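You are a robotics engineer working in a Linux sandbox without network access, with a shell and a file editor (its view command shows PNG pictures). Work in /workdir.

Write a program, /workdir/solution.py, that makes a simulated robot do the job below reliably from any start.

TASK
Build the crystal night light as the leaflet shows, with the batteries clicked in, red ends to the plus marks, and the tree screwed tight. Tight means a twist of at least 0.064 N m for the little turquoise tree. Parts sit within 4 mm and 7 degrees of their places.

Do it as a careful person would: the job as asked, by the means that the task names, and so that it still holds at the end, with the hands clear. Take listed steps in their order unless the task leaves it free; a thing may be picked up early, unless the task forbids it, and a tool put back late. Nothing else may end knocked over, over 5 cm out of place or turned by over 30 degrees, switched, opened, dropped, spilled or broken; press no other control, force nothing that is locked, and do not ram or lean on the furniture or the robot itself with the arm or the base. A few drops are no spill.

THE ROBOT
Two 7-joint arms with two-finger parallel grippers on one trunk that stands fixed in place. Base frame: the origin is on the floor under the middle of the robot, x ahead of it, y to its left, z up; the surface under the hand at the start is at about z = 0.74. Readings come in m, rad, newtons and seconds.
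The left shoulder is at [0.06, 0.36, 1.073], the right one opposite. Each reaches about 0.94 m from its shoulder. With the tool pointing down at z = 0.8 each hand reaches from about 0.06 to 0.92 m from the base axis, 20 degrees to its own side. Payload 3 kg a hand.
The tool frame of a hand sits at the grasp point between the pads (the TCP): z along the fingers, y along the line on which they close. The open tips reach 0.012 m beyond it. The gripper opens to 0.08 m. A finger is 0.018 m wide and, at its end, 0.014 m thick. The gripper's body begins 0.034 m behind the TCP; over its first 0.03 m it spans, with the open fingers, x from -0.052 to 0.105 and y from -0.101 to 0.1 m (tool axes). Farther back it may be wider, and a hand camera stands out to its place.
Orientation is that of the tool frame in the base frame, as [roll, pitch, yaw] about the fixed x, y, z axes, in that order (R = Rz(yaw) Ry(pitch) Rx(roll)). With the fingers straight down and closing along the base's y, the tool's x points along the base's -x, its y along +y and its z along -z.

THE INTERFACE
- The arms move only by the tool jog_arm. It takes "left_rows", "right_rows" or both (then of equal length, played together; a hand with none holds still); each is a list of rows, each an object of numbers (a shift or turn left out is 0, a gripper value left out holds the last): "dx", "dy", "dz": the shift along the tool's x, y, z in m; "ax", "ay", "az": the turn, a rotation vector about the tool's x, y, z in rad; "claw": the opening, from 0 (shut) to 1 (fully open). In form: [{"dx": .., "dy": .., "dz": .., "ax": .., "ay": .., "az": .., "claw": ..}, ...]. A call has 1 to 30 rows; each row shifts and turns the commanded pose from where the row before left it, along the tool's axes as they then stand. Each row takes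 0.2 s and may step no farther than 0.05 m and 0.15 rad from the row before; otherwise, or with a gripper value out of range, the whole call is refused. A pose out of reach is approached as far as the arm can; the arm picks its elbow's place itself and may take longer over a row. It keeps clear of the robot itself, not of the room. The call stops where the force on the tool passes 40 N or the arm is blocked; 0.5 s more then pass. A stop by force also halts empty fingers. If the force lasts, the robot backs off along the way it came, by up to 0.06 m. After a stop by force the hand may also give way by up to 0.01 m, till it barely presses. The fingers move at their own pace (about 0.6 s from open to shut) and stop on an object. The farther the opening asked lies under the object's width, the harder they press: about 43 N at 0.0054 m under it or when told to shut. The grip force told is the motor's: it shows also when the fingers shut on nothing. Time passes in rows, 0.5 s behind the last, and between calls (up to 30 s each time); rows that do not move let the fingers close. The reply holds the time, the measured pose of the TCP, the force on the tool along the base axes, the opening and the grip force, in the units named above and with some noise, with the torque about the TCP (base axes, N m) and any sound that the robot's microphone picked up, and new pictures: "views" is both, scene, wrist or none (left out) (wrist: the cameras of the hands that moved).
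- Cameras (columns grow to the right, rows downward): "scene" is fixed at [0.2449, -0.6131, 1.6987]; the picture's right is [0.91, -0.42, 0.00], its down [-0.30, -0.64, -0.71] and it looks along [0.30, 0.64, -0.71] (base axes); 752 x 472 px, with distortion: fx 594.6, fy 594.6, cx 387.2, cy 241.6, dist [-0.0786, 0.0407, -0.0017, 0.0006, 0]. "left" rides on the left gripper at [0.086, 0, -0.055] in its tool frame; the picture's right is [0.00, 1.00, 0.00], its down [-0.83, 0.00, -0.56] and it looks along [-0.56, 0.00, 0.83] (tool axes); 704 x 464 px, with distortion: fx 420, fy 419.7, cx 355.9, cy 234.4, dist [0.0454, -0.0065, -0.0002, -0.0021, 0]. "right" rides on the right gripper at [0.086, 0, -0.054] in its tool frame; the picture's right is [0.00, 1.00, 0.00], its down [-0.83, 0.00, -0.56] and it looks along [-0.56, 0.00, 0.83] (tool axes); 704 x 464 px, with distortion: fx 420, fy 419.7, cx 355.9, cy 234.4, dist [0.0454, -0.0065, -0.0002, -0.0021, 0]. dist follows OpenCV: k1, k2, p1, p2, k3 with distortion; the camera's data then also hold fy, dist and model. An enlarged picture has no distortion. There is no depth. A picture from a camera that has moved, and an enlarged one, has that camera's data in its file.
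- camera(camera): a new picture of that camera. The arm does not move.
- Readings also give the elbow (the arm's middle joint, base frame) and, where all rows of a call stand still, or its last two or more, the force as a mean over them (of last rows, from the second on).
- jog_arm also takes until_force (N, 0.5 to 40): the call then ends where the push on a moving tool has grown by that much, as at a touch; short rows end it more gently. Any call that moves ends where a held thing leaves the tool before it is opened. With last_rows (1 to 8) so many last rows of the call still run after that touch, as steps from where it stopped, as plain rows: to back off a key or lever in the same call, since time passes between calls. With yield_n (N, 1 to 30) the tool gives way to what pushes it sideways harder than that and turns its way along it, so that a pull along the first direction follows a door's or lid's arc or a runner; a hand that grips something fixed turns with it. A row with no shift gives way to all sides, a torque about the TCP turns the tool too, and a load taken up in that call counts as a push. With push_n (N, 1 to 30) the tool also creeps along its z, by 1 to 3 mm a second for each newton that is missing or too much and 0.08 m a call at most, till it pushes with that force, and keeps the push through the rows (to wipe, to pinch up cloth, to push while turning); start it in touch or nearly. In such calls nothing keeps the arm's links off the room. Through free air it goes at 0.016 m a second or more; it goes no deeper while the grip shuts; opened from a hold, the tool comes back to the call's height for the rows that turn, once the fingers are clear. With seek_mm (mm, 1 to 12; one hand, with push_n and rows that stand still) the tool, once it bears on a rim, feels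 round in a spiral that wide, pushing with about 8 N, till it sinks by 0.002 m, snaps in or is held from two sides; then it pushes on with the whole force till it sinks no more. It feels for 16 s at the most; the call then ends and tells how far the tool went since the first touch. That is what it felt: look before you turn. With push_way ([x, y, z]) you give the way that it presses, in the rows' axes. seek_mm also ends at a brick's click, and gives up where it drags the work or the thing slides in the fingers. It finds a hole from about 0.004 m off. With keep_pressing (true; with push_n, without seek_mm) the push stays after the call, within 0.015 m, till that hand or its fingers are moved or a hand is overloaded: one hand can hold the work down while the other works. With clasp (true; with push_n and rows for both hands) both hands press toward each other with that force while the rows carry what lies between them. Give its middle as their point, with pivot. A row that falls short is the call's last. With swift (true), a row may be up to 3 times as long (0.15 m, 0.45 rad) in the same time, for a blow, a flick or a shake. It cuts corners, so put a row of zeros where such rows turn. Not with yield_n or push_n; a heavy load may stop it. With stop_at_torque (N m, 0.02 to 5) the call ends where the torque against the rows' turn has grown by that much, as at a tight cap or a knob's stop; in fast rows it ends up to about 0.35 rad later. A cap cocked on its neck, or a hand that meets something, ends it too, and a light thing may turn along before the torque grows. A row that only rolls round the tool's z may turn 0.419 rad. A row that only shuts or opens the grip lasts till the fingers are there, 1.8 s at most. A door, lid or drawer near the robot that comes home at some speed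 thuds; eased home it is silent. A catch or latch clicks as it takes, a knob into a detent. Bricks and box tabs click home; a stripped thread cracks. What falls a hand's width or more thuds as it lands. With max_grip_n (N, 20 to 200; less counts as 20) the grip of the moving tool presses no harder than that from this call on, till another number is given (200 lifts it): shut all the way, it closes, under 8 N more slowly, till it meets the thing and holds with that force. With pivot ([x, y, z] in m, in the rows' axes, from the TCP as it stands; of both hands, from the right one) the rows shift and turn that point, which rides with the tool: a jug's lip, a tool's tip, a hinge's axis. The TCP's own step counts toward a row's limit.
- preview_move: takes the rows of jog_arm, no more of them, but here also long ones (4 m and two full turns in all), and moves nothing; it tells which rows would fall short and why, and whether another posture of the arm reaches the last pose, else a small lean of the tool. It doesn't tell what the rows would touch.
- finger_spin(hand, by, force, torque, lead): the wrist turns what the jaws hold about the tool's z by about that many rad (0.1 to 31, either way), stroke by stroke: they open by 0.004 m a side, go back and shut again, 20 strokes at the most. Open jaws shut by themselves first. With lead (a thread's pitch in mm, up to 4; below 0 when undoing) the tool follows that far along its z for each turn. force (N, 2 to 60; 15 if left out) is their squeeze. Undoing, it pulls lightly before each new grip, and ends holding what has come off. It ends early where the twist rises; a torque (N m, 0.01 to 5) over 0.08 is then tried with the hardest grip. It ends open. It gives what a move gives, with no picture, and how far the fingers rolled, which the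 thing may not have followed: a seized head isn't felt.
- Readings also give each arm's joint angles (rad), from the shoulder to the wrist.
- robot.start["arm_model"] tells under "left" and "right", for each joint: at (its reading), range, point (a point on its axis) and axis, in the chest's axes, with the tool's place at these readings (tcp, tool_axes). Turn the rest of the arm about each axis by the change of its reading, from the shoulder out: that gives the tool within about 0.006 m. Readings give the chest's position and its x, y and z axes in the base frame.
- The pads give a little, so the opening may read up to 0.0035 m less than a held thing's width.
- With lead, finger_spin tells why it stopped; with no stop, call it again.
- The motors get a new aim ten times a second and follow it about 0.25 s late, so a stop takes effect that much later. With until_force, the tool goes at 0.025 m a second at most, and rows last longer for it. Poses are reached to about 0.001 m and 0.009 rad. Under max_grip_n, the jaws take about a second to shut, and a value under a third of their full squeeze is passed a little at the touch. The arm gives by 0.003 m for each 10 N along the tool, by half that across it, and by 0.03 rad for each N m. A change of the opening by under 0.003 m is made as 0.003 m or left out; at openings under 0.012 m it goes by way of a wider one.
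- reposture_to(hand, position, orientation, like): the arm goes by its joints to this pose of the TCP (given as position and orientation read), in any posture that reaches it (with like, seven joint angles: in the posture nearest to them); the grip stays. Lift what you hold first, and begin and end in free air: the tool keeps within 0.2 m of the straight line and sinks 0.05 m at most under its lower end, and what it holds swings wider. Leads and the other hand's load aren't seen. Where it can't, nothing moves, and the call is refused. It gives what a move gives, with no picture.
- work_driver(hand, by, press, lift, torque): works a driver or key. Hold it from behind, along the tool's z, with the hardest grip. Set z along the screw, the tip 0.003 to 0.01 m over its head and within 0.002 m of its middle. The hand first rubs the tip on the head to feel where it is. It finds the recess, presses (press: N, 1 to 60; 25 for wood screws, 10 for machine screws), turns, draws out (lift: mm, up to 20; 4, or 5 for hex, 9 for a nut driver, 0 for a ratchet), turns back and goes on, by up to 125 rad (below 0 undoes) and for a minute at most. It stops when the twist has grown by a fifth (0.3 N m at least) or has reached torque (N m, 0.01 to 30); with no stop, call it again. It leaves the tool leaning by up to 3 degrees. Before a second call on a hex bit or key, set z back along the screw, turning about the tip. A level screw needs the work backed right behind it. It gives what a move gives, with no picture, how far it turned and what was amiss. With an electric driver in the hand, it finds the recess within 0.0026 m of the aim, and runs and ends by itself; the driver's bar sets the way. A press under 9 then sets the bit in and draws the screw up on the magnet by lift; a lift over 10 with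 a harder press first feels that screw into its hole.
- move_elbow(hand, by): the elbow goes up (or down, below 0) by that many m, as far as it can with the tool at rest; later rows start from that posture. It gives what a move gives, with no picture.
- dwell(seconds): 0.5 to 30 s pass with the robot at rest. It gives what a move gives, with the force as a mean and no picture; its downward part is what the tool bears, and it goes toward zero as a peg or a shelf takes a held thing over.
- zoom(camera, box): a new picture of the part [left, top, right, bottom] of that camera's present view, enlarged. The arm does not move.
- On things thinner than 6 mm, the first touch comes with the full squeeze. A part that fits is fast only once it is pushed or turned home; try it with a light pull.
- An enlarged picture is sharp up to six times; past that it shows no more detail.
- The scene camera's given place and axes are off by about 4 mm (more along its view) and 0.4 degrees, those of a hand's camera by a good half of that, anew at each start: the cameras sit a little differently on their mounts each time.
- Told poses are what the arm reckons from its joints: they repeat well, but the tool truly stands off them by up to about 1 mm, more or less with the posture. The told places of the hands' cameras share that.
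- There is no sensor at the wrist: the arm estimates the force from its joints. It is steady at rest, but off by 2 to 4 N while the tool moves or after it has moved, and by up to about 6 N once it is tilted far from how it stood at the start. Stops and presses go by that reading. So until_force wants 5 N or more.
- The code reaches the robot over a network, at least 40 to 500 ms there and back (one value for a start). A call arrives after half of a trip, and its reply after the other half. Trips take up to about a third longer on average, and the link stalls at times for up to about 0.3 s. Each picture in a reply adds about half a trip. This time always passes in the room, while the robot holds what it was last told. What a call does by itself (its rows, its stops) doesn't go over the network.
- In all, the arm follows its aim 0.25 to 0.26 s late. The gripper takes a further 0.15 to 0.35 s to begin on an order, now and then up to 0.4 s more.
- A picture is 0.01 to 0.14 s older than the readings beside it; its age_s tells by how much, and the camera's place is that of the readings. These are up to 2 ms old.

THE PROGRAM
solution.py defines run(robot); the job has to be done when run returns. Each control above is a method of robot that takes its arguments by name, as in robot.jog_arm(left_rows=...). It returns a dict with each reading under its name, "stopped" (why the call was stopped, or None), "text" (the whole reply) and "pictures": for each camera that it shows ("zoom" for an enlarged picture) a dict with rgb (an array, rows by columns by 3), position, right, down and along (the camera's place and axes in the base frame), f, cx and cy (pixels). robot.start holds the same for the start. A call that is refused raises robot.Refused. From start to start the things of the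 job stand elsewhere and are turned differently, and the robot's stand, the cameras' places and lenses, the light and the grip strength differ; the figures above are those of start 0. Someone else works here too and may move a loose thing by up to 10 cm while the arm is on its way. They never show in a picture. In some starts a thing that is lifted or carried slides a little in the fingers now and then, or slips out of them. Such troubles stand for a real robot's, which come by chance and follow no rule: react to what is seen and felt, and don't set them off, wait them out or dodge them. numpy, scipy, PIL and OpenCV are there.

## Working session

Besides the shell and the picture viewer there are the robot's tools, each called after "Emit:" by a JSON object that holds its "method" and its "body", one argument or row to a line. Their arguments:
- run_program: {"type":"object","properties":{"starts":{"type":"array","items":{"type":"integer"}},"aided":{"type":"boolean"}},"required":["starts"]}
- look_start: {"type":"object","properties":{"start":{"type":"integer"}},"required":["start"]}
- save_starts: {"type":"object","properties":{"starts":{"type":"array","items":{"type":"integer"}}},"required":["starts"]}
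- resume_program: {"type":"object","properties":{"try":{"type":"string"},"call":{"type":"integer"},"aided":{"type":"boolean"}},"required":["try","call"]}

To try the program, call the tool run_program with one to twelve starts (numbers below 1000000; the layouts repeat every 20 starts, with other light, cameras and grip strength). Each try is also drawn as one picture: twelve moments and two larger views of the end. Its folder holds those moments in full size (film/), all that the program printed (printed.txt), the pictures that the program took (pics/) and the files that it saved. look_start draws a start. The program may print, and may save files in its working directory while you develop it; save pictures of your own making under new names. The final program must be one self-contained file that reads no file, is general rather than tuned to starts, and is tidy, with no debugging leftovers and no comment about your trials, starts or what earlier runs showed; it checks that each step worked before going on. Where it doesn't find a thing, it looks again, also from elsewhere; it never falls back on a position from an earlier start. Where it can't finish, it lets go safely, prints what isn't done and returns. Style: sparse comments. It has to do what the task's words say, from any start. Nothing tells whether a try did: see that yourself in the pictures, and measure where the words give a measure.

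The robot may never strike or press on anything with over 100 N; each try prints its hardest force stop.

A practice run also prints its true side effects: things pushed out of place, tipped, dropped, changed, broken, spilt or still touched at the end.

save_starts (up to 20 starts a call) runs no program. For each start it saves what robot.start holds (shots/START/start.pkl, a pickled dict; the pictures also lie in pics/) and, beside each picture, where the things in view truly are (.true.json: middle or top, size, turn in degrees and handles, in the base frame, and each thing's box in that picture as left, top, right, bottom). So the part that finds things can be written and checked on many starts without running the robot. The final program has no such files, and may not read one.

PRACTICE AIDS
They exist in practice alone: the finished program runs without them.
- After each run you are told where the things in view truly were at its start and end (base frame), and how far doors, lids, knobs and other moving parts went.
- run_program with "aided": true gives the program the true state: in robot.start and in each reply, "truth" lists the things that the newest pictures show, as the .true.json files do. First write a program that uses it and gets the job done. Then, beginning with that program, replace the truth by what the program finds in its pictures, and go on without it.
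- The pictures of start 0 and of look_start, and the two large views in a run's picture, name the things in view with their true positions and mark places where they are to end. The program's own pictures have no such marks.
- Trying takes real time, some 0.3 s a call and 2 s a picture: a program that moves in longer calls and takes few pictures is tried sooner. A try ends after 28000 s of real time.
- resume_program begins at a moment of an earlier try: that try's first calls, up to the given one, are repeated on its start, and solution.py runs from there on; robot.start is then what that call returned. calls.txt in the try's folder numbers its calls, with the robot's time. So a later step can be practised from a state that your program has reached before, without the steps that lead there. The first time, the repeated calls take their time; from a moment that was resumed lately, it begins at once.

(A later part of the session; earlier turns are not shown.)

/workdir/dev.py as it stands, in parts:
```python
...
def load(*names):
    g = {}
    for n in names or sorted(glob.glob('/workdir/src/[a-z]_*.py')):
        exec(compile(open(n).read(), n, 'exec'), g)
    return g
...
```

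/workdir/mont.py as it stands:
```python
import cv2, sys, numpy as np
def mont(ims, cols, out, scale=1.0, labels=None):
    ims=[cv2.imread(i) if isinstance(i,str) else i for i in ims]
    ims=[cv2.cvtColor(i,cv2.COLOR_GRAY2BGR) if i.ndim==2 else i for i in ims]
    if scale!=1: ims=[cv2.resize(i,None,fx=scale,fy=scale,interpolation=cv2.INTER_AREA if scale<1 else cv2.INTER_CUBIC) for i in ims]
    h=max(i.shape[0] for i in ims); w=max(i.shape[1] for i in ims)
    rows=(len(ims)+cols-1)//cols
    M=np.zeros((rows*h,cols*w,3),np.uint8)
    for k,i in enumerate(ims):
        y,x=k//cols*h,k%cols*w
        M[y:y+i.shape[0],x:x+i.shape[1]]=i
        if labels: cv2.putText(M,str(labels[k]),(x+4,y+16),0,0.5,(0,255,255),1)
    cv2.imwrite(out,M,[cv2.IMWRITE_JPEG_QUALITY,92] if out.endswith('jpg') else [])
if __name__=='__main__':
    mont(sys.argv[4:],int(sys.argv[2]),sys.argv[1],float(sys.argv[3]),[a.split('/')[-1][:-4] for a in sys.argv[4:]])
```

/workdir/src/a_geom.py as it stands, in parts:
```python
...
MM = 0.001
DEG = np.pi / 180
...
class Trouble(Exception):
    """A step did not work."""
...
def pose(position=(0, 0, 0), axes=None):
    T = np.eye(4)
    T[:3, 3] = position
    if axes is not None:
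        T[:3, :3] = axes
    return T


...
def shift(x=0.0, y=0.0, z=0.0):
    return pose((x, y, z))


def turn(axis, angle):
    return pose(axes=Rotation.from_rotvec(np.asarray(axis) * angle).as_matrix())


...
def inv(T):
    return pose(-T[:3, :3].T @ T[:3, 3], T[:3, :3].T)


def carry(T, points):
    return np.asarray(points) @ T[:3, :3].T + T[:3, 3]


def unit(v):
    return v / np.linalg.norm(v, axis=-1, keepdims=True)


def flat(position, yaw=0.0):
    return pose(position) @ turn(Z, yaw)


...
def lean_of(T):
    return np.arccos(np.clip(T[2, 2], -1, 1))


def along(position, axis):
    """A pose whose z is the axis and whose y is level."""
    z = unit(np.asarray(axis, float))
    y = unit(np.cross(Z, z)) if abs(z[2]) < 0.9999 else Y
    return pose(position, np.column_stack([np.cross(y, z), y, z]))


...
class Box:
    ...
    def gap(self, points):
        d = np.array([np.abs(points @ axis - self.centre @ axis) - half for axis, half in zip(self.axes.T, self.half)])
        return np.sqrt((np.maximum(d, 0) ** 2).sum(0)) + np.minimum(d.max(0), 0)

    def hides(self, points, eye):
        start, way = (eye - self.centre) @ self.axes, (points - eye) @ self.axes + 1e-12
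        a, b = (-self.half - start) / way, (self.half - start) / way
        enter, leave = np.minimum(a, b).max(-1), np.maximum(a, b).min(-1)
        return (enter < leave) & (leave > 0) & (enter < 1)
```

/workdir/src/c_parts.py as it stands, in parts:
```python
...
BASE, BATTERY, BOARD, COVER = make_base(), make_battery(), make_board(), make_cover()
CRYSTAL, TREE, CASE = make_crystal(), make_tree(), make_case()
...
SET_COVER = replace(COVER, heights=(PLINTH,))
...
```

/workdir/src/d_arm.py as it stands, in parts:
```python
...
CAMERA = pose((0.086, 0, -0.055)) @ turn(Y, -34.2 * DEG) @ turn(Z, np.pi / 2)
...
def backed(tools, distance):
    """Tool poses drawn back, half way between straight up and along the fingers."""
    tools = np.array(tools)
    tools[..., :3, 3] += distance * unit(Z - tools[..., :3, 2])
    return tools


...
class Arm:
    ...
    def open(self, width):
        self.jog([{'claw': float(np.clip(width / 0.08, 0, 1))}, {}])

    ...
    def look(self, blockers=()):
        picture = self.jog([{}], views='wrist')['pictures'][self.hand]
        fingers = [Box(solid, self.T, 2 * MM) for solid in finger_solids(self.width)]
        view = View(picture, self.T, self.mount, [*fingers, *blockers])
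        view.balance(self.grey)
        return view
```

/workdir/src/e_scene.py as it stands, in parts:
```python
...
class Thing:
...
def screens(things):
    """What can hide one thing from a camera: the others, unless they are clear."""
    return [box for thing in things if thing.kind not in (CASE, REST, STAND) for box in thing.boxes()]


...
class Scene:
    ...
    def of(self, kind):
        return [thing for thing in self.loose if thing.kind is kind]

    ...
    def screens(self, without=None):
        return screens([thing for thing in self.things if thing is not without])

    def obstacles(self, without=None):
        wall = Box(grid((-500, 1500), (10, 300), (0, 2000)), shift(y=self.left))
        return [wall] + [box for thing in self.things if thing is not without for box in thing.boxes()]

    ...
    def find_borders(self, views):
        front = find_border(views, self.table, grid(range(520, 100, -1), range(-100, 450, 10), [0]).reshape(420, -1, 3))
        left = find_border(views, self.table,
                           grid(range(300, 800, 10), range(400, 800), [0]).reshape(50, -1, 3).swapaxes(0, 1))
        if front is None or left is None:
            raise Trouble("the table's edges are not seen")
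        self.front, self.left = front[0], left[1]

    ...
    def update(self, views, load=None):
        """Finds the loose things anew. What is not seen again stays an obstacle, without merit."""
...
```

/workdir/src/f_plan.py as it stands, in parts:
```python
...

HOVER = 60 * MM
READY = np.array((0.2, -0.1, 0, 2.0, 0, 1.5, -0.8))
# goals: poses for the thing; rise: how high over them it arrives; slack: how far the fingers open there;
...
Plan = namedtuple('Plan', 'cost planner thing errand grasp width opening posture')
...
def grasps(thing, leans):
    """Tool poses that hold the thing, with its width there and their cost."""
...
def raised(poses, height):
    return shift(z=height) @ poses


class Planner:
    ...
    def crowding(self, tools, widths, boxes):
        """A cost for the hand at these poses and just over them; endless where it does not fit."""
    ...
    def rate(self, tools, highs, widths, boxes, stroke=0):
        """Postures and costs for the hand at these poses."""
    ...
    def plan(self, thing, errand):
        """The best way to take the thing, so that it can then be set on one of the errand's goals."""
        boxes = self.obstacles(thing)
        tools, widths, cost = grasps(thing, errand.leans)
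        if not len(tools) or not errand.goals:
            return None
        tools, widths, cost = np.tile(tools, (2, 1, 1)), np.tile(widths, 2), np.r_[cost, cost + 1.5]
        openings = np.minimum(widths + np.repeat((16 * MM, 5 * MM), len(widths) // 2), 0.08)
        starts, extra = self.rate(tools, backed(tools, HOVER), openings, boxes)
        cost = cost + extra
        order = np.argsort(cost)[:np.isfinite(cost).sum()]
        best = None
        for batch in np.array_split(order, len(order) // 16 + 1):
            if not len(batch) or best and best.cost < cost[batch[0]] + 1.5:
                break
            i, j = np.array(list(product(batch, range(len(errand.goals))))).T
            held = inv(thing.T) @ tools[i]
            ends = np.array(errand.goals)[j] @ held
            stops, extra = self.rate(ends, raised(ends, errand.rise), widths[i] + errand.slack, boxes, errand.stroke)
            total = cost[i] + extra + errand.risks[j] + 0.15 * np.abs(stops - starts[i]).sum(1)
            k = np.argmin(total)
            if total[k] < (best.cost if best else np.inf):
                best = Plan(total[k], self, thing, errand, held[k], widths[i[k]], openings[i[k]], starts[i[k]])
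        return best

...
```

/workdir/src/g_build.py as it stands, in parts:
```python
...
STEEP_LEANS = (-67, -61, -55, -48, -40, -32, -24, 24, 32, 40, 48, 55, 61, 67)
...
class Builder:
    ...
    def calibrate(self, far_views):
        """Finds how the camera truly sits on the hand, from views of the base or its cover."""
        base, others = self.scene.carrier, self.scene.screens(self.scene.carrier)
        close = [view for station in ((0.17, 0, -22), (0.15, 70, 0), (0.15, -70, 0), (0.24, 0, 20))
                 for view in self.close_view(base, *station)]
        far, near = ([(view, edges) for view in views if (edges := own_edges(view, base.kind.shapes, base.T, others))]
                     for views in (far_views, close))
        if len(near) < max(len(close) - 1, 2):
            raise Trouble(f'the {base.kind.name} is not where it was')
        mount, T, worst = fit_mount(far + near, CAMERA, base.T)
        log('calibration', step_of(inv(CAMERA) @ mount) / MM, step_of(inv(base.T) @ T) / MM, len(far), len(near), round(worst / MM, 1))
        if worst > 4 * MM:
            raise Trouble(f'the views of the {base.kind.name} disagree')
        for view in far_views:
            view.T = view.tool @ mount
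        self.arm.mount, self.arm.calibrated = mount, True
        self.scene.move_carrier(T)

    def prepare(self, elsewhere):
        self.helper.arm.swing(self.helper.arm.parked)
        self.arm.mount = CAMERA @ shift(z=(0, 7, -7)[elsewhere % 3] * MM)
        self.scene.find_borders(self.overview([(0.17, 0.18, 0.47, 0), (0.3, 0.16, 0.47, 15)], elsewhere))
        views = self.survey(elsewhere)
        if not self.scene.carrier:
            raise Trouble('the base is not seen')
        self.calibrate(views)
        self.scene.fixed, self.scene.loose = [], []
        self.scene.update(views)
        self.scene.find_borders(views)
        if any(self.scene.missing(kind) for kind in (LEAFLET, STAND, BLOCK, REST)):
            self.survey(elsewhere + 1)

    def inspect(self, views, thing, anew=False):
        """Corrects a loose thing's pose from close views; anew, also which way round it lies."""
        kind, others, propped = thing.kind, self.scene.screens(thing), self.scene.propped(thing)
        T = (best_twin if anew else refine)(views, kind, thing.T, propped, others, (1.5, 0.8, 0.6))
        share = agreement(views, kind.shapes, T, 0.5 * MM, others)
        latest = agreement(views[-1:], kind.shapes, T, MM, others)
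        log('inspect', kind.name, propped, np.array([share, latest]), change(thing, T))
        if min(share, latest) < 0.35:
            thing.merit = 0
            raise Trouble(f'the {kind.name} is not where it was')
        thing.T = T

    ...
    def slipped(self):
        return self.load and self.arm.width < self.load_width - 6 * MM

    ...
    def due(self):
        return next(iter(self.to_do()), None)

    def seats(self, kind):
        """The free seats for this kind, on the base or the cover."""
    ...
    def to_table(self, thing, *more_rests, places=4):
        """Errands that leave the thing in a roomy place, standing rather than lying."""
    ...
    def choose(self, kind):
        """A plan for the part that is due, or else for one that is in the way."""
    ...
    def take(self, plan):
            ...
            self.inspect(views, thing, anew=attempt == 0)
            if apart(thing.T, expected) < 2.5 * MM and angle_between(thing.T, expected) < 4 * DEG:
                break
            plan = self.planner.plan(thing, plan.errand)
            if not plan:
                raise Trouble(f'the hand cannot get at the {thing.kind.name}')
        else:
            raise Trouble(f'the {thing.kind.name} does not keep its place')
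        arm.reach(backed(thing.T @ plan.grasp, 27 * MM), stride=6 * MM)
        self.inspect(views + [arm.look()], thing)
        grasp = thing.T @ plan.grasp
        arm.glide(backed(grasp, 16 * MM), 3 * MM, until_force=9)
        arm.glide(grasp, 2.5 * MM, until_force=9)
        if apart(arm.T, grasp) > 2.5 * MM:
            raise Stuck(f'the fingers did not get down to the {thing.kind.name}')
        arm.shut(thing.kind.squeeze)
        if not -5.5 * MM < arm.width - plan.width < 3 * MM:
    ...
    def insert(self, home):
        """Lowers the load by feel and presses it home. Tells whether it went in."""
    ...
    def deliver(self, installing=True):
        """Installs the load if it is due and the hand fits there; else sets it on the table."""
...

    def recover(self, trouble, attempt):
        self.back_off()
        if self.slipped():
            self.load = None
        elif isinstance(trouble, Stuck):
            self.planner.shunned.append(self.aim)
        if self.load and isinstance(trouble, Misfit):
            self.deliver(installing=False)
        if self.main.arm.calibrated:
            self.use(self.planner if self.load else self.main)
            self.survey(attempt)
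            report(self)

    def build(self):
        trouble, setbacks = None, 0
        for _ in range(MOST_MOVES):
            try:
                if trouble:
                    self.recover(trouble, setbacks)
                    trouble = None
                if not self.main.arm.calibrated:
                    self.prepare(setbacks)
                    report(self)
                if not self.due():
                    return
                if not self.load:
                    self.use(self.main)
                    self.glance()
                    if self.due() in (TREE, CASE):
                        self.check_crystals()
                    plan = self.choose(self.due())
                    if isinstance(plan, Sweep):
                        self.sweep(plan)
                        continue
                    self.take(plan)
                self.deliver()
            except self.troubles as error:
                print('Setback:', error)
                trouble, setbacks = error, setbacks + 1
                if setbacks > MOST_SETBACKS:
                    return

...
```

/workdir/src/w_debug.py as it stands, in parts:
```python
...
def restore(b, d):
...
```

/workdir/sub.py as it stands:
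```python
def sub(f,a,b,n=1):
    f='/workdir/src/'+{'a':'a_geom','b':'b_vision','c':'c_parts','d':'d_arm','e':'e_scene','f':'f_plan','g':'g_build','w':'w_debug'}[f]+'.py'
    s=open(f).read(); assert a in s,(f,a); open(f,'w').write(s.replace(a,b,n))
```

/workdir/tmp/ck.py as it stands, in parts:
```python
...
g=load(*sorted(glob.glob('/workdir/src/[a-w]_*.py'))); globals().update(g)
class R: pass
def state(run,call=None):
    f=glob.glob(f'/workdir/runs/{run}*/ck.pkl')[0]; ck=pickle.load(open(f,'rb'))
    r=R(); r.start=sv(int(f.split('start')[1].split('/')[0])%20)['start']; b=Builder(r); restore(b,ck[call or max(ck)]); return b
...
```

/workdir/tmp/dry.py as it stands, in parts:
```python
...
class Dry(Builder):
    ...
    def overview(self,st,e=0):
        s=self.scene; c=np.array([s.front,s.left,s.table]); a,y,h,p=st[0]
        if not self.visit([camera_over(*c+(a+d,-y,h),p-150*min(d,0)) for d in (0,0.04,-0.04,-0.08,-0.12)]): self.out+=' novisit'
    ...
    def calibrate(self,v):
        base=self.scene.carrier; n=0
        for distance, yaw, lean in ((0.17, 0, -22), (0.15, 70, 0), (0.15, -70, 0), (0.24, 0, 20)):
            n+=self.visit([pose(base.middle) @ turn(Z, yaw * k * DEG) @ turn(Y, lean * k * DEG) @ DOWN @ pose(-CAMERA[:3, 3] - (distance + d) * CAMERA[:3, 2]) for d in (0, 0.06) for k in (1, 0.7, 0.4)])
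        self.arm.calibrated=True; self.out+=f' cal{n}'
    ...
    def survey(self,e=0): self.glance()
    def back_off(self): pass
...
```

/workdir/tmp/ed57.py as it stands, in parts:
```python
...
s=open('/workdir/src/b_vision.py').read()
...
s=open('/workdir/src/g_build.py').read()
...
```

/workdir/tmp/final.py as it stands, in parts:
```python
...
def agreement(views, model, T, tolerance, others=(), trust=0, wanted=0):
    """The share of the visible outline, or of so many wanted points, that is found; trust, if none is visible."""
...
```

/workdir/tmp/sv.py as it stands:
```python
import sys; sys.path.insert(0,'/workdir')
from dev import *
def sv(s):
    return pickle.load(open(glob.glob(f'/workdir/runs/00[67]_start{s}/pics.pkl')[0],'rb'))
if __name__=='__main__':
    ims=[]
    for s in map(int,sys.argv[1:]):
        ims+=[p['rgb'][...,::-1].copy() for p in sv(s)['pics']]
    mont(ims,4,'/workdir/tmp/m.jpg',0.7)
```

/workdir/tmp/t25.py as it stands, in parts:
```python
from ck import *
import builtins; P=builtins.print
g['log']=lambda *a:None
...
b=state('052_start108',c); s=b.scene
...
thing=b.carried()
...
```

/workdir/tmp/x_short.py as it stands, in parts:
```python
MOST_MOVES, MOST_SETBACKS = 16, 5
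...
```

```bash
cd /workdir/tmp; sed -i 's/^class R: pass/class R: Refused=KeyError/' ck.py; python t25.py; cd ../runs/051_start108/pics; python ../../../mont.py /workdir/tmp/m.png 4 0.55 $(ls *_left.png | sort -n | awk -F_ '$1>=1260 && $1<=1312' | head -12)
```

```text
0.371 0.586 [('block', array([606.,  50., 748.])), ('rest', array([476.,  75., 748.])), ('case', array([782., 432., 822.])), ('tree', array([597., 424., 774.])), ('leaflet', array([843.,  98., 854.])), ('leaflet', array([ 870., -380.,  854.])), ('stand', array([ 557., -216.,  772.]))]
rest 0 48 [array([597., 428.]), array([561., 368.]), array([537., 464.]), array([501., 404.])] (-67, -61, -55)
    None
    None
rest 75 48 [array([564., 464.]), array([552., 380.]), array([492., 428.]), array([456., 368.])] (-67, -61, -55)
    None
    None
rest 180 48 [array([597., 428.]), array([561., 368.]), array([537., 464.]), array([501., 404.])] (0, -10, 10)
    (np.float64(0.7), 0, np.float64(0.0254))
    None
choose 0.6707371750017919 0 0.0254 180.0
deliveries 0 0 []
deliveries 75 0 []
deliveries 180 47 [array([597., 428.]), array([597., 428.]), array([597., 428.])]
```

View /workdir/tmp/m.png

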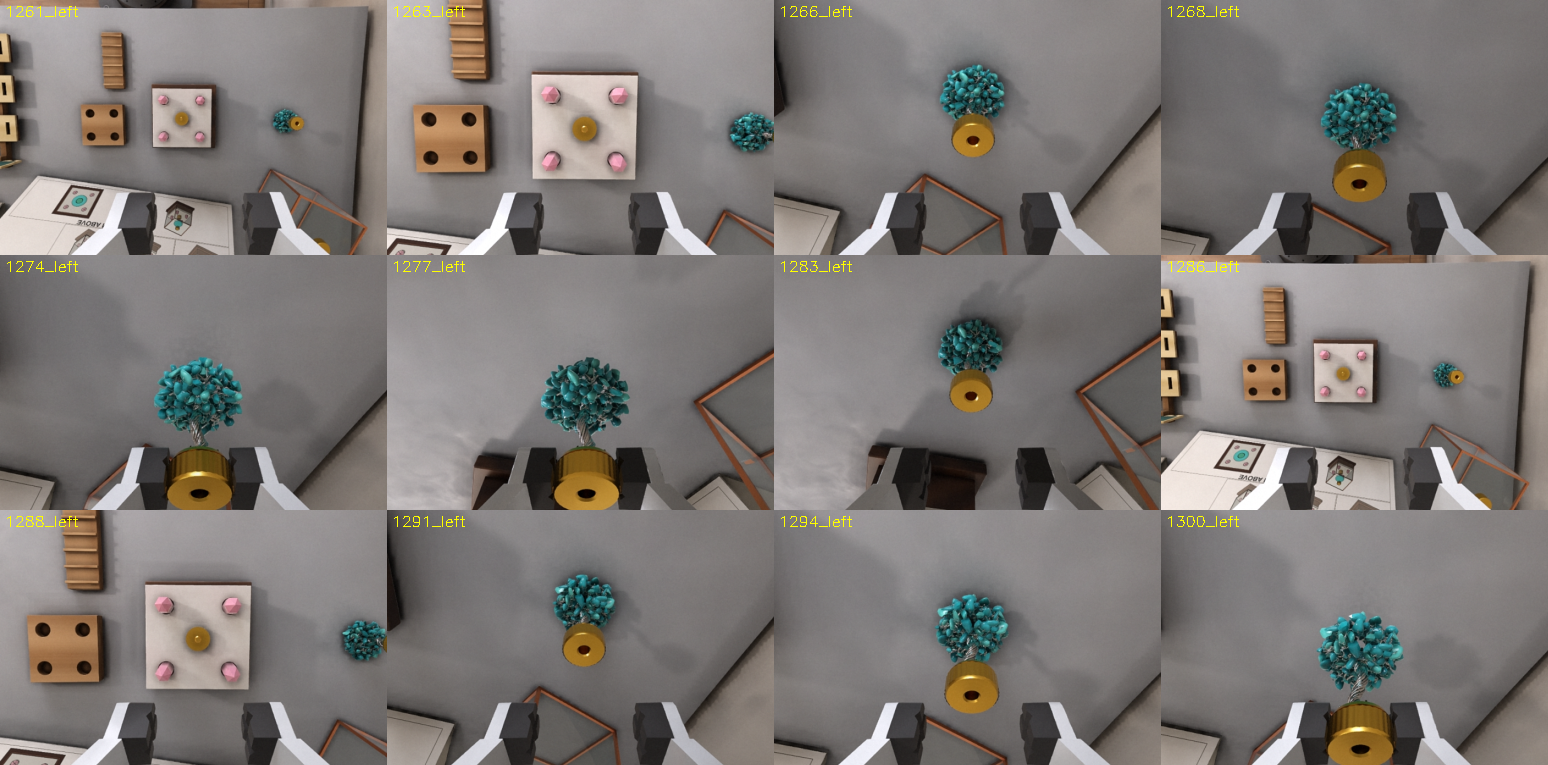

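```bash
cd /workdir/tmp; cat > t26.py <<'E'
from ck import *
import builtins; P=builtins.print
g['log']=lambda *a:None
ck=pickle.load(open('/workdir/runs/052_start108/ck.pkl','rb'))
c=min(k for k,d in ck.items() if len(d['fitted'])==9)
b=state('052_start108',c); s=b.scene; pl=b.main
t=s.of(TREE)[0]
for xy in ((0.597,0.424),(0.597,0.428),(0.561,0.368),(0.5,0.4)):
    t.T=shift(*xy,0.74)@TREE.rests[2]
    boxes=pl.obstacles(t)
    tools,w,cost=grasps(t,STEEP_LEANS)
    cr=pl.crowding(tools,w+0.016,boxes); q,ex=pl.rate(tools,backed(tools,HOVER),w+0.016,boxes)
    le=np.round([np.degrees(np.arcsin(np.clip((T[:3,0]@Z),-1,1))) for T in tools]).astype(int)
    P(xy,{int(l):(int((le==l).sum()),int(np.isfinite(cr[le==l]).sum()),int(np.isfinite(ex[le==l]).sum())) for l in sorted(set(le))})
    for places in (4,16):
        e=list(b.to_table(t,places=places))[1]
        t0=time.time(); p=pl.plan(t,e); P('  places',places,len(e.goals),p and (round(p.cost,1),round(180-lean_of(t.T@p.grasp)/DEG)),f'{time.time()-t0:.0f}s')
    if xy[1]==0.424:
        e=list(b.to_table(t,places=4))[1]
        for l in sorted(set(le)):
            k=np.flatnonzero(le==l); held=inv(t.T)@tools[k]
            ends=(np.array(e.goals)[:,None]@held).reshape(-1,4,4); ws=np.tile(w[k],len(e.goals))+0.012
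            cr=pl.crowding(ends,ws,boxes); ex2=pl.rate(ends,raised(ends,0.045),ws,boxes)[1]
            P('    lean',l,'ends fit',np.isfinite(cr).sum(),'reach',np.isfinite(ex2).sum(), 'own', (np.isfinite(ex2).reshape(len(e.goals),-1).any(0)&np.isfinite(ex[k])).sum())
E
python t26.py
```

```text
(0.597, 0.424) {-67: (24, 0, 0), -61: (24, 0, 0), -55: (24, 6, 4), -48: (24, 9, 9), -40: (24, 9, 9), -32: (24, 12, 11), -24: (24, 18, 15), 24: (24, 21, 18), 32: (24, 13, 11), 40: (24, 9, 9), 48: (24, 9, 8), 55: (24, 8, 6), 61: (24, 6, 3), 67: (24, 5, 3)}
  places 4 48 None 1s
  places 16 168 None 2s
    lean -67 ends fit 18 reach 16 own 0
    lean -61 ends fit 15 reach 12 own 0
    lean -55 ends fit 12 reach 6 own 0
    lean -48 ends fit 0 reach 0 own 0
    lean -40 ends fit 0 reach 0 own 0
    lean -32 ends fit 0 reach 0 own 0
    lean -24 ends fit 0 reach 0 own 0
    lean 24 ends fit 0 reach 0 own 0
    lean 32 ends fit 0 reach 0 own 0
    lean 40 ends fit 0 reach 0 own 0
    lean 48 ends fit 0 reach 0 own 0
    lean 55 ends fit 0 reach 0 own 0
    lean 61 ends fit 0 reach 0 own 0
    lean 67 ends fit 0 reach 0 own 0
(0.597, 0.428) {-67: (24, 0, 0), -61: (24, 0, 0), -55: (24, 8, 6), -48: (24, 8, 8), -40: (24, 9, 9), -32: (24, 12, 10), -24: (24, 16, 14), 24: (24, 19, 17), 32: (24, 13, 10), 40: (24, 9, 9), 48: (24, 8, 7), 55: (24, 8, 6), 61: (24, 7, 4), 67: (24, 6, 3)}
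  places 4 48 None 1s
  places 16 168 None 2s
(0.561, 0.368) {-67: (24, 0, 0), -61: (24, 0, 0), -55: (24, 4, 3), -48: (24, 6, 6), -40: (24, 13, 12), -32: (24, 17, 17), -24: (24, 20, 20), 24: (24, 24, 24), 32: (24, 23, 23), 40: (24, 19, 17), 48: (24, 10, 9), 55: (24, 4, 3), 61: (24, 3, 2), 67: (24, 3, 2)}
  places 4 48 None 2s
  places 16 168 None 4s
(0.5, 0.4) {-67: (24, 0, 0), -61: (24, 0, 0), -55: (24, 14, 11), -48: (24, 15, 14), -40: (24, 17, 17), -32: (24, 20, 20), -24: (24, 24, 24), 24: (24, 24, 24), 32: (24, 21, 21), 40: (24, 19, 19), 48: (24, 17, 16), 55: (24, 16, 11), 61: (24, 13, 7), 67: (24, 7, 4)}
  places 4 48 None 3s
  places 16 180 None 6s
```

```bash
cd /workdir; cat > tmp/ed61.py <<'E'
import sys; sys.path.insert(0,'/workdir')
from sub import sub
sub('f', '''def pushed(thing, point, step, count):''', '''def facing(thing, tool):
    """The thing's pose; a round one that is upside down has it turned so that it can be laid down under the tool."""
    if not thing.kind.is_round or lean_of(thing.T) < 2.4:
        return thing.T
    x, y = tool[:3, 2] @ thing.T[:3, :2]
    return thing.T @ turn(Z, np.arctan2(y, x))


def pushed(thing, point, step, count):''')
sub('f', '''            held = inv(thing.T) @ tools[i]
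            ends = np.array(errand.goals)[j] @ held
''', '''            held = np.array([inv(facing(thing, tool)) @ tool for tool in tools[batch]])
            ends = (np.array(errand.goals) @ held[:, None]).reshape(-1, 4, 4)
''')
sub('f', '''            k = np.argmin(total)
            if total[k] < (best.cost if best else np.inf):
                best = Plan(total[k], self, thing, errand, held[k], widths[i[k]], openings[i[k]], starts[i[k]])
''', '''            k = i[np.argmin(total)]
            if total.min() < (best.cost if best else np.inf):
                best = Plan(total.min(), self, thing, errand, inv(thing.T) @ tools[k], widths[k], openings[k], starts[k])
''')
sub('g', '''        held = inv(arm.T) @ thing.T
        held[1, 3] -= carry(held, plan.grasp[:3, 3])[1]
''', '''        held = inv(arm.T) @ facing(thing, arm.T)
        held[1, 3] -= (inv(arm.T) @ grasp)[1, 3]
''')
sub('f', '''        score[(gaps < 8 * MM)''', '''        for kind, place in scene.tried:
            score -= 0.008 * (kind is thing.kind) * (np.linalg.norm((spots - place)[:, :2], axis=1) < 0.06)
        score[(gaps < 8 * MM)''')
sub('e', '''        self.fitted = []

''', '''        self.fitted = []
        self.tried = []

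''')
sub('g', '''        self.scene.loose.append(thing)
        self.inspect([arm.look()], thing)
''', '''        self.scene.loose.append(thing)
        self.scene.tried.append((thing.kind, thing.middle))
        self.inspect([arm.look()], thing)
''')
E
python tmp/ed61.py; cd tmp; python t25.py; cat > t27.py <<'E'
"""upended tree anywhere: how many moves to get it standing"""
from ck import *
import builtins; P=builtins.print
g['log']=lambda *a:None
D=[pickle.load(open(f'/workdir/tmp/scene{n}.pkl','rb')) for n in range(20)]
bad=0
for k in eval(sys.argv[1]):
    n=k%20; rng=np.random.default_rng(k)
    r=R(); r.start=sv(n)['start']; b=Builder(r); restore(b,D[n]); s=b.scene
    while b.due() is not TREE:
        kk=b.due(); t=s.of(kk)[0]; s.loose.remove(t); t=Thing(kk,b.seats(kk)[0])
        if kk is COVER: t,s.carrier=s.carrier,Thing(SET_COVER,t.T)
        s.fitted.append(t)
    t=s.of(TREE)[0]; bx=[x for o in s.things if o is not t for x in o.boxes()]
    while 1:
        T=flat((s.front+0.04+0.36*rng.random(),s.left-0.05-0.62*rng.random(),s.table),rng.random()*6.28)@TREE.rests[int(sys.argv[2])]
        if min(x.gap(carry(T,TREE.skin)).min() for x in bx)>0.002: break
    t.T=along(T[:3,3],T[:3,2]); out=''; t0=time.time(); done=[]
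    b.travel=lambda q:None
    def sd(goal): s.loose.append(Thing(b.load.kind,along(goal[:3,3],goal[:3,2]) if b.load.kind.is_round else goal)); s.tried.append((b.load.kind,s.loose[-1].middle)); b.load=None
    b.set_down=sd; b.install=lambda seat:done.append(1)
    try:
        for _ in range(8):
            p=b.choose(TREE); t=p.thing
            if isinstance(p,Sweep): out+='S '; t.T=pose(p.stroke-0.003*unit(p.stroke))@t.T; continue
            out+=f'{t.kind.name[0]}{lean_of(t.T)/DEG:.0f}/{p.cost:.0f}{"R"*(p.planner is b.helper)} '
            b.planner,b.arm=p.planner,p.planner.arm; tool=t.T@p.grasp
            s.loose.remove(t); b.load=Thing(t.kind,inv(tool)@facing(t,tool)); b.arm.q=p.posture; b.arm.T=raised(tool,0.04); b.arm.width=p.width
            b.deliver()
            if done: break
        else: raise Trouble('loop')
    except Trouble as e: out+=f'FAIL {e}'; bad+=1
    P(k,out,f'{time.time()-t0:.0f}s',end=' | ',flush=True)
P('\nbad',bad)
E
(timeout 500 python t27.py "range(0,30)" 2 > o1.txt 2>&1 &  timeout 500 python t27.py "range(30,60)" 2 > o2.txt 2>&1; wait); cat o1.txt o2.txt
```

```text
0.371 0.586 [('block', array([606.,  50., 748.])), ('rest', array([476.,  75., 748.])), ('case', array([782., 432., 822.])), ('tree', array([597., 424., 774.])), ('leaflet', array([843.,  98., 854.])), ('leaflet', array([ 870., -380.,  854.])), ('stand', array([ 557., -216.,  772.]))]
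rest 0 48 [array([597., 428.]), array([561., 368.]), array([537., 464.]), array([501., 404.])] (-67, -61, -55)
    None
    None
rest 75 48 [array([564., 464.]), array([552., 380.]), array([492., 428.]), array([456., 368.])] (-67, -61, -55)
    (np.float64(6.1), 55, np.float64(0.0254))
    None
rest 180 48 [array([597., 428.]), array([561., 368.]), array([537., 464.]), array([501., 404.])] (0, -10, 10)
    (np.float64(0.7), 0, np.float64(0.0254))
    None
choose 6.135397308226103 55 0.0254 75.3
deliveries 0 0 []
deliveries 75 0 []
deliveries 180 14 [array([597., 428.]), array([561., 368.]), array([561., 368.])]
0 t180/6 t75/5 t0/1  9s | 1 t180/7 t75/2 t75/5 t0/1  17s | 2 t180/9 t75/5 t0/1  6s | 3 t180/7 t75/5 t0/1  9s | 4 t180/7 t75/7 t0/1  8s | 5 t180/5 t75/4 t0/1  11s | 6 t180/7 t75/12 t0/1  8s | 7 t180/6 t75/5 t0/2  11s | 8 t180/7 t75/5 t0/1  7s | 9 t180/6 t75/5 t0/1  5s | 10 t180/8 t75/5 t0/1  10s | 11 t180/8 t75/5 t0/1  10s | 12 t180/8 t75/5 t0/1  13s | 13 t180/8 t75/4 t0/1  8s | 14 t180/9 t75/6 t0/1  9s | 15 t180/6 t75/5 t0/1  13s | 16 t180/6 t75/6 t0/1  10s | 17 t180/11 t75/4 t0/1  10s | 18 t180/5 t75/7 t0/2  11s | 19 t180/7 t75/6 t0/1  13s | 20 t180/6 t75/5 t0/1  14s | 21 t180/8 t75/2 t75/5 t0/1  12s | 22 t180/11 t75/5 t0/1  4s | 23 t180/6 t75/5 t0/1  11s | 24 t180/7 t75/7 t0/1  6s | 25 t180/7 t75/4 t0/1  8s | 26 t180/8 t75/5 t0/1  11s | 27 t180/5 t75/5 t0/2  6s | 28 t180/7 t75/5 t0/1  6s | 29 t180/6 t75/5 t0/1  11s | 
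bad 0
30 t180/9 t75/6 t0/1  7s | 31 t180/7 t75/4 t0/1  9s | 32 t180/7 t75/4 t0/1  11s | 33 t180/9 t75/4 t0/1  8s | 34 t180/6 t75/5 t0/1  15s | 35 t180/6 t75/5 t0/1  9s | 36 t180/5 t75/4 t0/1  8s | 37 t180/8 t75/5 t0/1  9s | 38 t180/6 t75/7 t0/2  7s | 39 t180/6 t75/4 t0/1  12s | 40 t180/6 t75/5 t0/1  9s | 41 t180/7 t75/2 t75/5 t0/1  14s | 42 t180/9 t75/6 t0/1  7s | 43 t180/11 t75/5 t0/1  3s | 44 t180/5 t75/5 t0/1  8s | 45 t180/5 t75/4 t0/1  13s | 46 t180/7 t75/4 t0/1  13s | 47 t180/6 t75/5 t0/2  11s | 48 t180/1 t180/7 t75/5 t0/1  15s | 49 t180/7 t75/5 t0/1  8s | 50 t180/7 t75/6 t0/1  7s | 51 t180/5 t180/9 t75/4 t0/1  17s | 52 t180/8 t75/5 t0/1  11s | 53 t180/8 t75/5 t0/1  8s | 54 t180/8 t75/5 t0/1  12s | 55 t180/6 t75/5 t0/1  9s | 56 t180/8 t75/4 t0/1  4s | 57 t180/2 t180/7 t75/3 t75/5 t0/1  18s | 58 t180/6 t75/7 t0/2  13s | 59 t180/6 t75/5 t0/1  11s | 
bad 0
```

```bash
cd /workdir; cd runs/051_start115/pics; ls *_left.png | sort -n | tr '\n' ' ' | sed 's/_left.png//g' | cut -c1-900; python ../../../mont.py /workdir/tmp/m.png 5 0.44 $(ls *_left.png | sort -n | sed -n 2,26p)
```

```text
000 003 007 010 012 015 017 021 026 031 035 039 041 044 046 049 051 055 069 075 078 081 083 085 088 091 096 098 105 111 114 123 126 132 134 141 145 147 156 160 163 165 172 175 178 187 190 195 198 204 225 227 235 239 243 245 252 255 257 266 269 274 276 282 284 286 295 298 303 310 312 319 322 324 332 337 341 344 346 353 356 358 366 369 375 383 385 407 409 411 413 415 437 439 461 463 465 467 469 484 493 496 498 519 521 523 525 527 549 551 573 575 577 579 581 603 605 626 628 630 632 635 649 658 661 682 684 686 688 690 712 716 718 738 740 742 744 746 768 776 784 786 808 810 812 814 816 830 833 841 843 865 867 869 871 873 887 896 899 920 922 924 926 928 949 953 955 976 978 980 982 984 998 1008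 1010 1030 1032 1034 1036 1038 1059 1062 1083 1085 1087 1089 1091 1112 1114 1136 1138 1140 1142 1144 1158 1167 1171 1192 1194 1196 1198 1200 1213 1221 1223 1244 1246 1248 1251 1253 1274 1277 1279 1300 130
```

View /workdir/tmp/m.png

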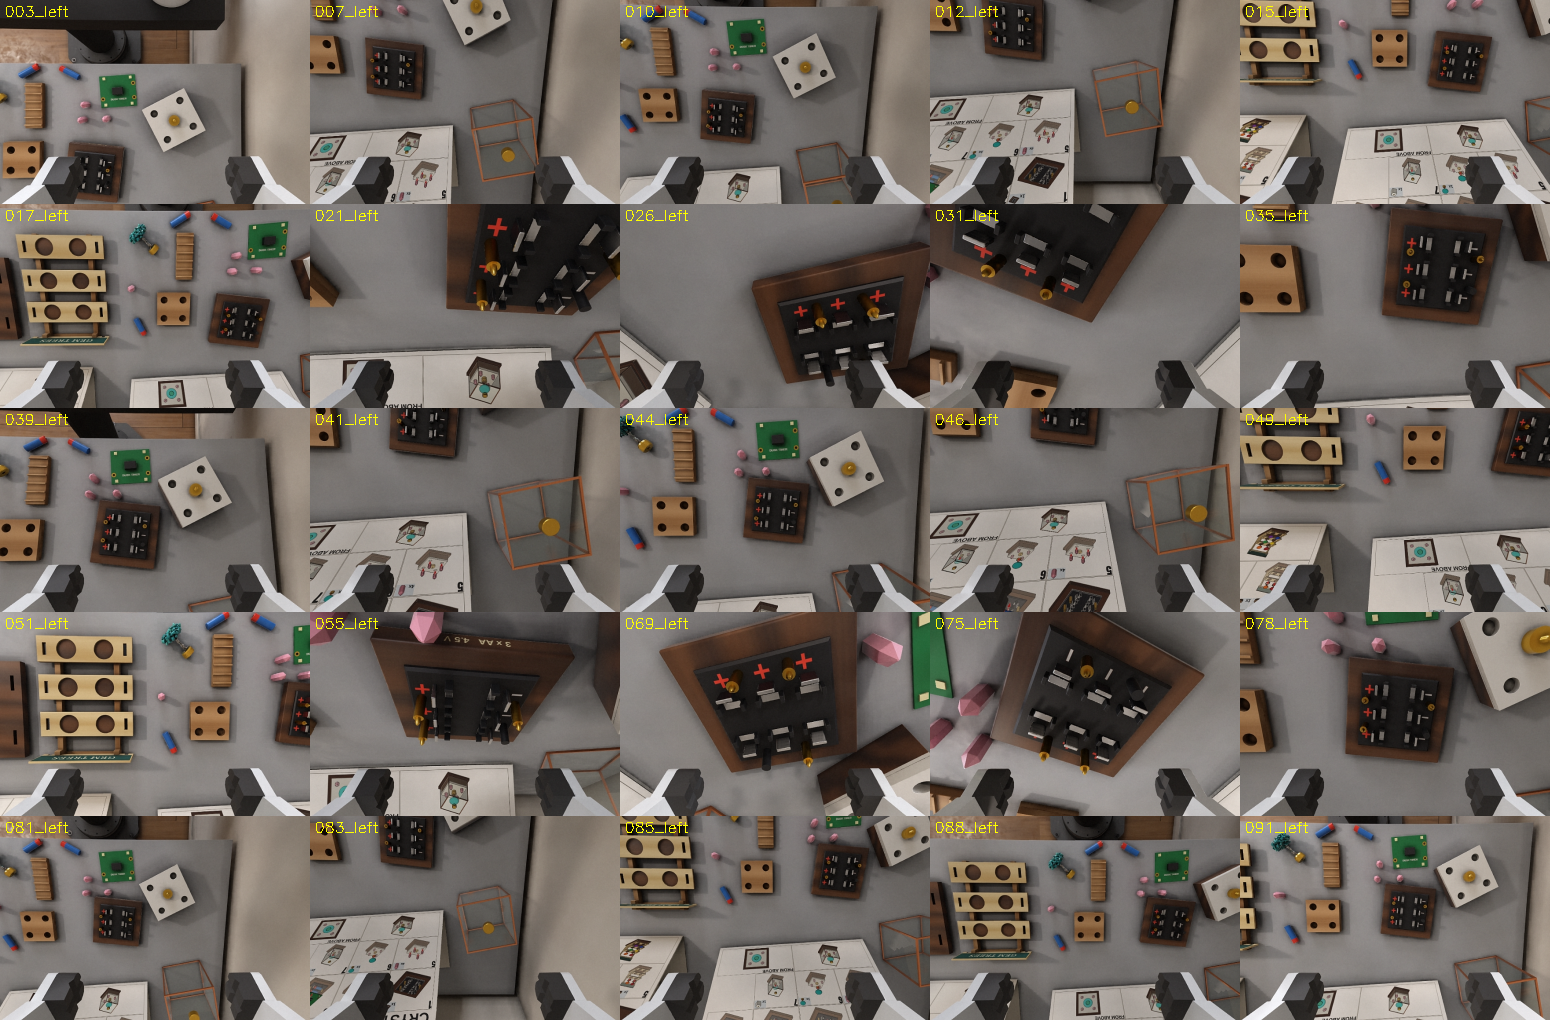

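```bash
cd /workdir/runs/051_start115/pics; python ../../../mont.py /workdir/tmp/m.png 4 0.55 $(for n in 341 353 366 369 375 383 385 407 413 437 439 469 484 493 496 498; do echo ${n}_left.png; done); ls *_left.png | sort -n | tail -50 | tr '\n' ' ' | sed 's/_left.png//g'
```

```text
1196 1198 1200 1213 1221 1223 1244 1246 1248 1251 1253 1274 1277 1279 1300 1302 1304 1306 1308 1323 1326 1328 1334 1351 1353 1361 1363 1365 1369 1371 1377 1381 1388 1392 1394 1397 1399 1405 1407 1409 1448 1451 1453 1457 1459 1465 1468 1470 1478 1482 
```

View /workdir/tmp/m.png

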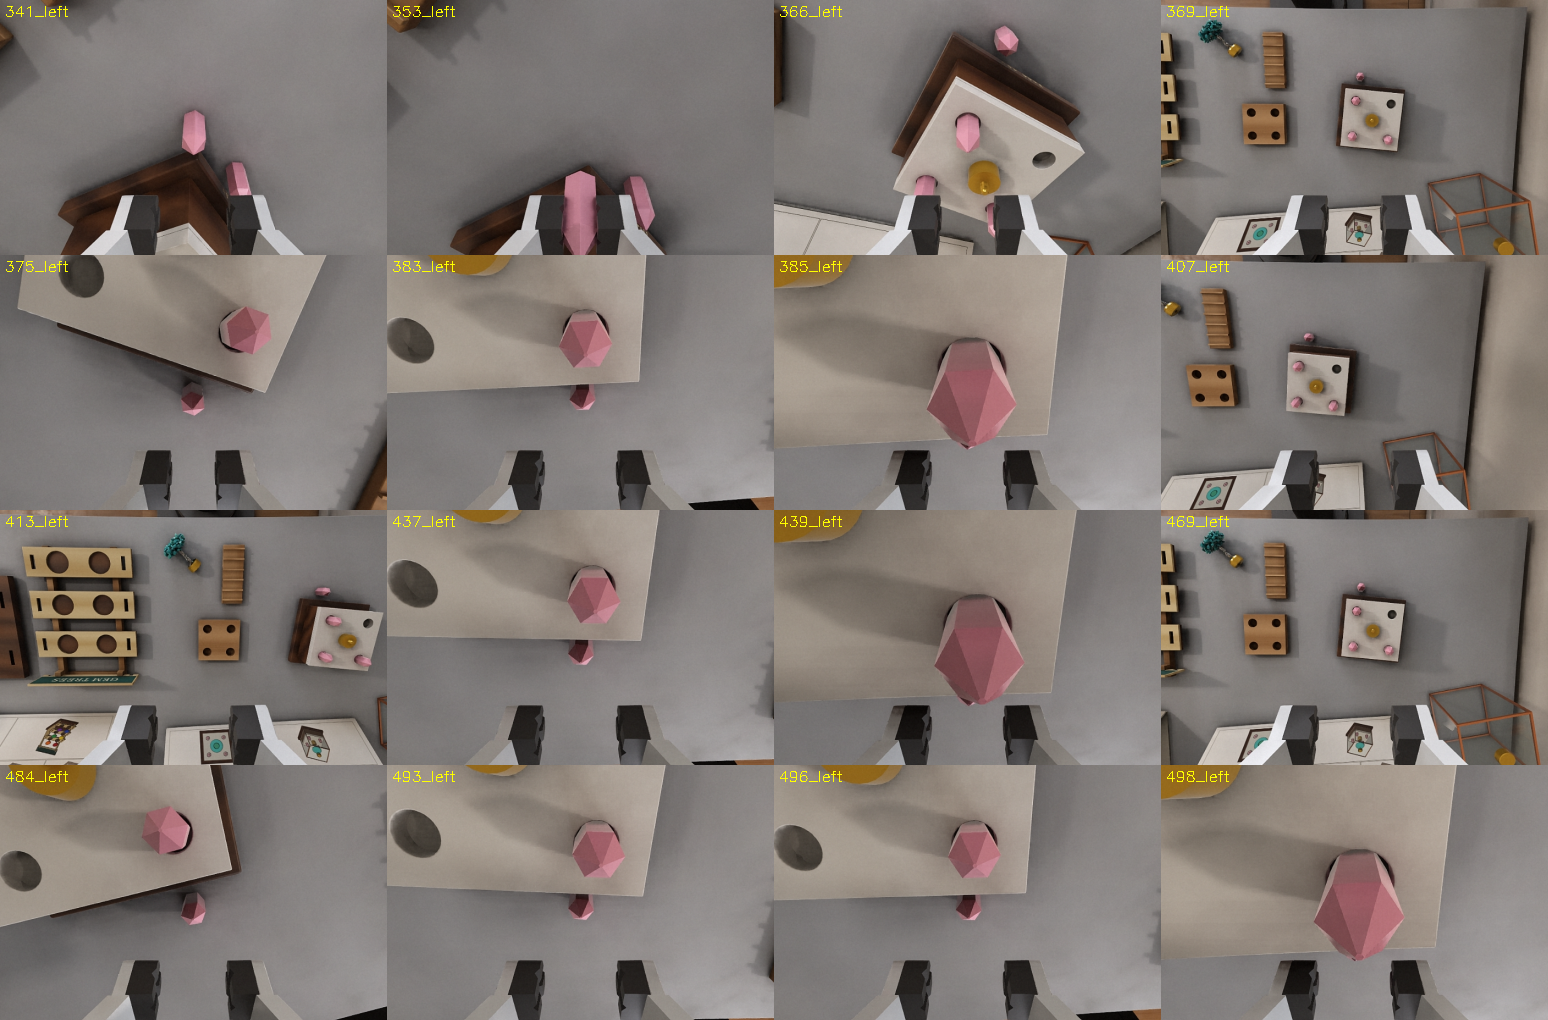

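```bash
cd /workdir; cat > tmp/ed62.py <<'E'
import sys; sys.path.insert(0,'/workdir')
from sub import sub
sub('f', '''        tools, widths, cost = np.tile(tools, (2, 1, 1))''', '''        for distance in (LAST_LOOK, HOVER):
            eyes = (backed(tools, distance) @ CAMERA)[:, :3, 3]
            cost = cost + 3 * np.any([box.hides(eyes, thing.middle) for box in self.scene.screens(thing)
                                      if box.gap(thing.middle) > 0], 0)
        tools, widths, cost = np.tile(tools, (2, 1, 1))''')
sub('f', '''HOVER = 60 * MM
''', '''HOVER, LAST_LOOK = 60 * MM, 27 * MM
''')
sub('g', "backed(thing.T @ plan.grasp, 27 * MM)", "backed(thing.T @ plan.grasp, LAST_LOOK)")
sub('g', "latest = agreement(views[-1:], kind.shapes, T, MM, others)", "latest = agreement(views[-1:], kind.shapes, T, MM, others, trust=1)")
sub('g', '''    def recover(self, trouble, attempt):
        self.back_off()
        if self.slipped():
            self.load = None
        elif isinstance(trouble, Stuck):
''', '''    def recover(self, setbacks):
        trouble = setbacks[-1]
        self.back_off()
        if self.slipped():
            self.load = None
        elif isinstance(trouble, Stuck) or str(trouble) in map(str, setbacks[-3:-1]):
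''')
sub('g', "self.survey(attempt)", "self.survey(len(setbacks))")
sub('g', '''        trouble, setbacks = None, 0
''', '''        setbacks, troubled = [], False
''')
sub('g', '''                if trouble:
                    self.recover(trouble, setbacks)
                    trouble = None
''', '''                if troubled:
                    self.recover(setbacks)
                    troubled = False
''')
sub('g', "self.prepare(setbacks)", "self.prepare(len(setbacks))")
sub('g', '''                trouble, setbacks = error, setbacks + 1
                if setbacks > MOST_SETBACKS:
''', '''                setbacks, troubled = setbacks + [error], True
                if len(setbacks) > MOST_SETBACKS:
''')
sub('g', '''        self.scene.find_borders(self.overview([(0.17, 0.18, 0.47, 0), (0.3, 0.16, 0.47, 15)], elsewhere))
''', '''        first_views = self.overview([(0.17, 0.18, 0.47, 0), (0.3, 0.16, 0.47, 15)], elsewhere)
        self.scene.find_borders(first_views)
''')
sub('g', '''        self.calibrate(views)
        self.scene.fixed, self.scene.loose = [], []
        self.scene.update(views)
        self.scene.find_borders(views)
''', '''        self.calibrate(views)
        for view in first_views + views:
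            view.T = view.tool @ self.arm.mount
        self.scene.fixed, self.scene.loose = [], []
        self.scene.update(views)
        self.scene.find_borders(first_views + views)
''')
sub('g', '''        for view in far_views:
            view.T = view.tool @ mount
''', '')
E
python tmp/ed62.py; grep -n "def hides" -A6 src/a_geom.py; cat tmp/sv.py | cut -c1-200 | head -30
```

```text
142:    def hides(self, points, eye):
143-        start, way = (eye - self.centre) @ self.axes, (points - eye) @ self.axes + 1e-12
144-        a, b = (-self.half - start) / way, (self.half - start) / way
145-        enter, leave = np.minimum(a, b).max(-1), np.maximum(a, b).min(-1)
146-        return (enter < leave) & (leave > 0) & (enter < 1)
import sys; sys.path.insert(0,'/workdir')
from dev import *
def sv(s):
    return pickle.load(open(glob.glob(f'/workdir/runs/00[67]_start{s}/pics.pkl')[0],'rb'))
if __name__=='__main__':
    ims=[]
    for s in map(int,sys.argv[1:]):
        ims+=[p['rgb'][...,::-1].copy() for p in sv(s)['pics']]
    mont(ims,4,'/workdir/tmp/m.jpg',0.7)
```

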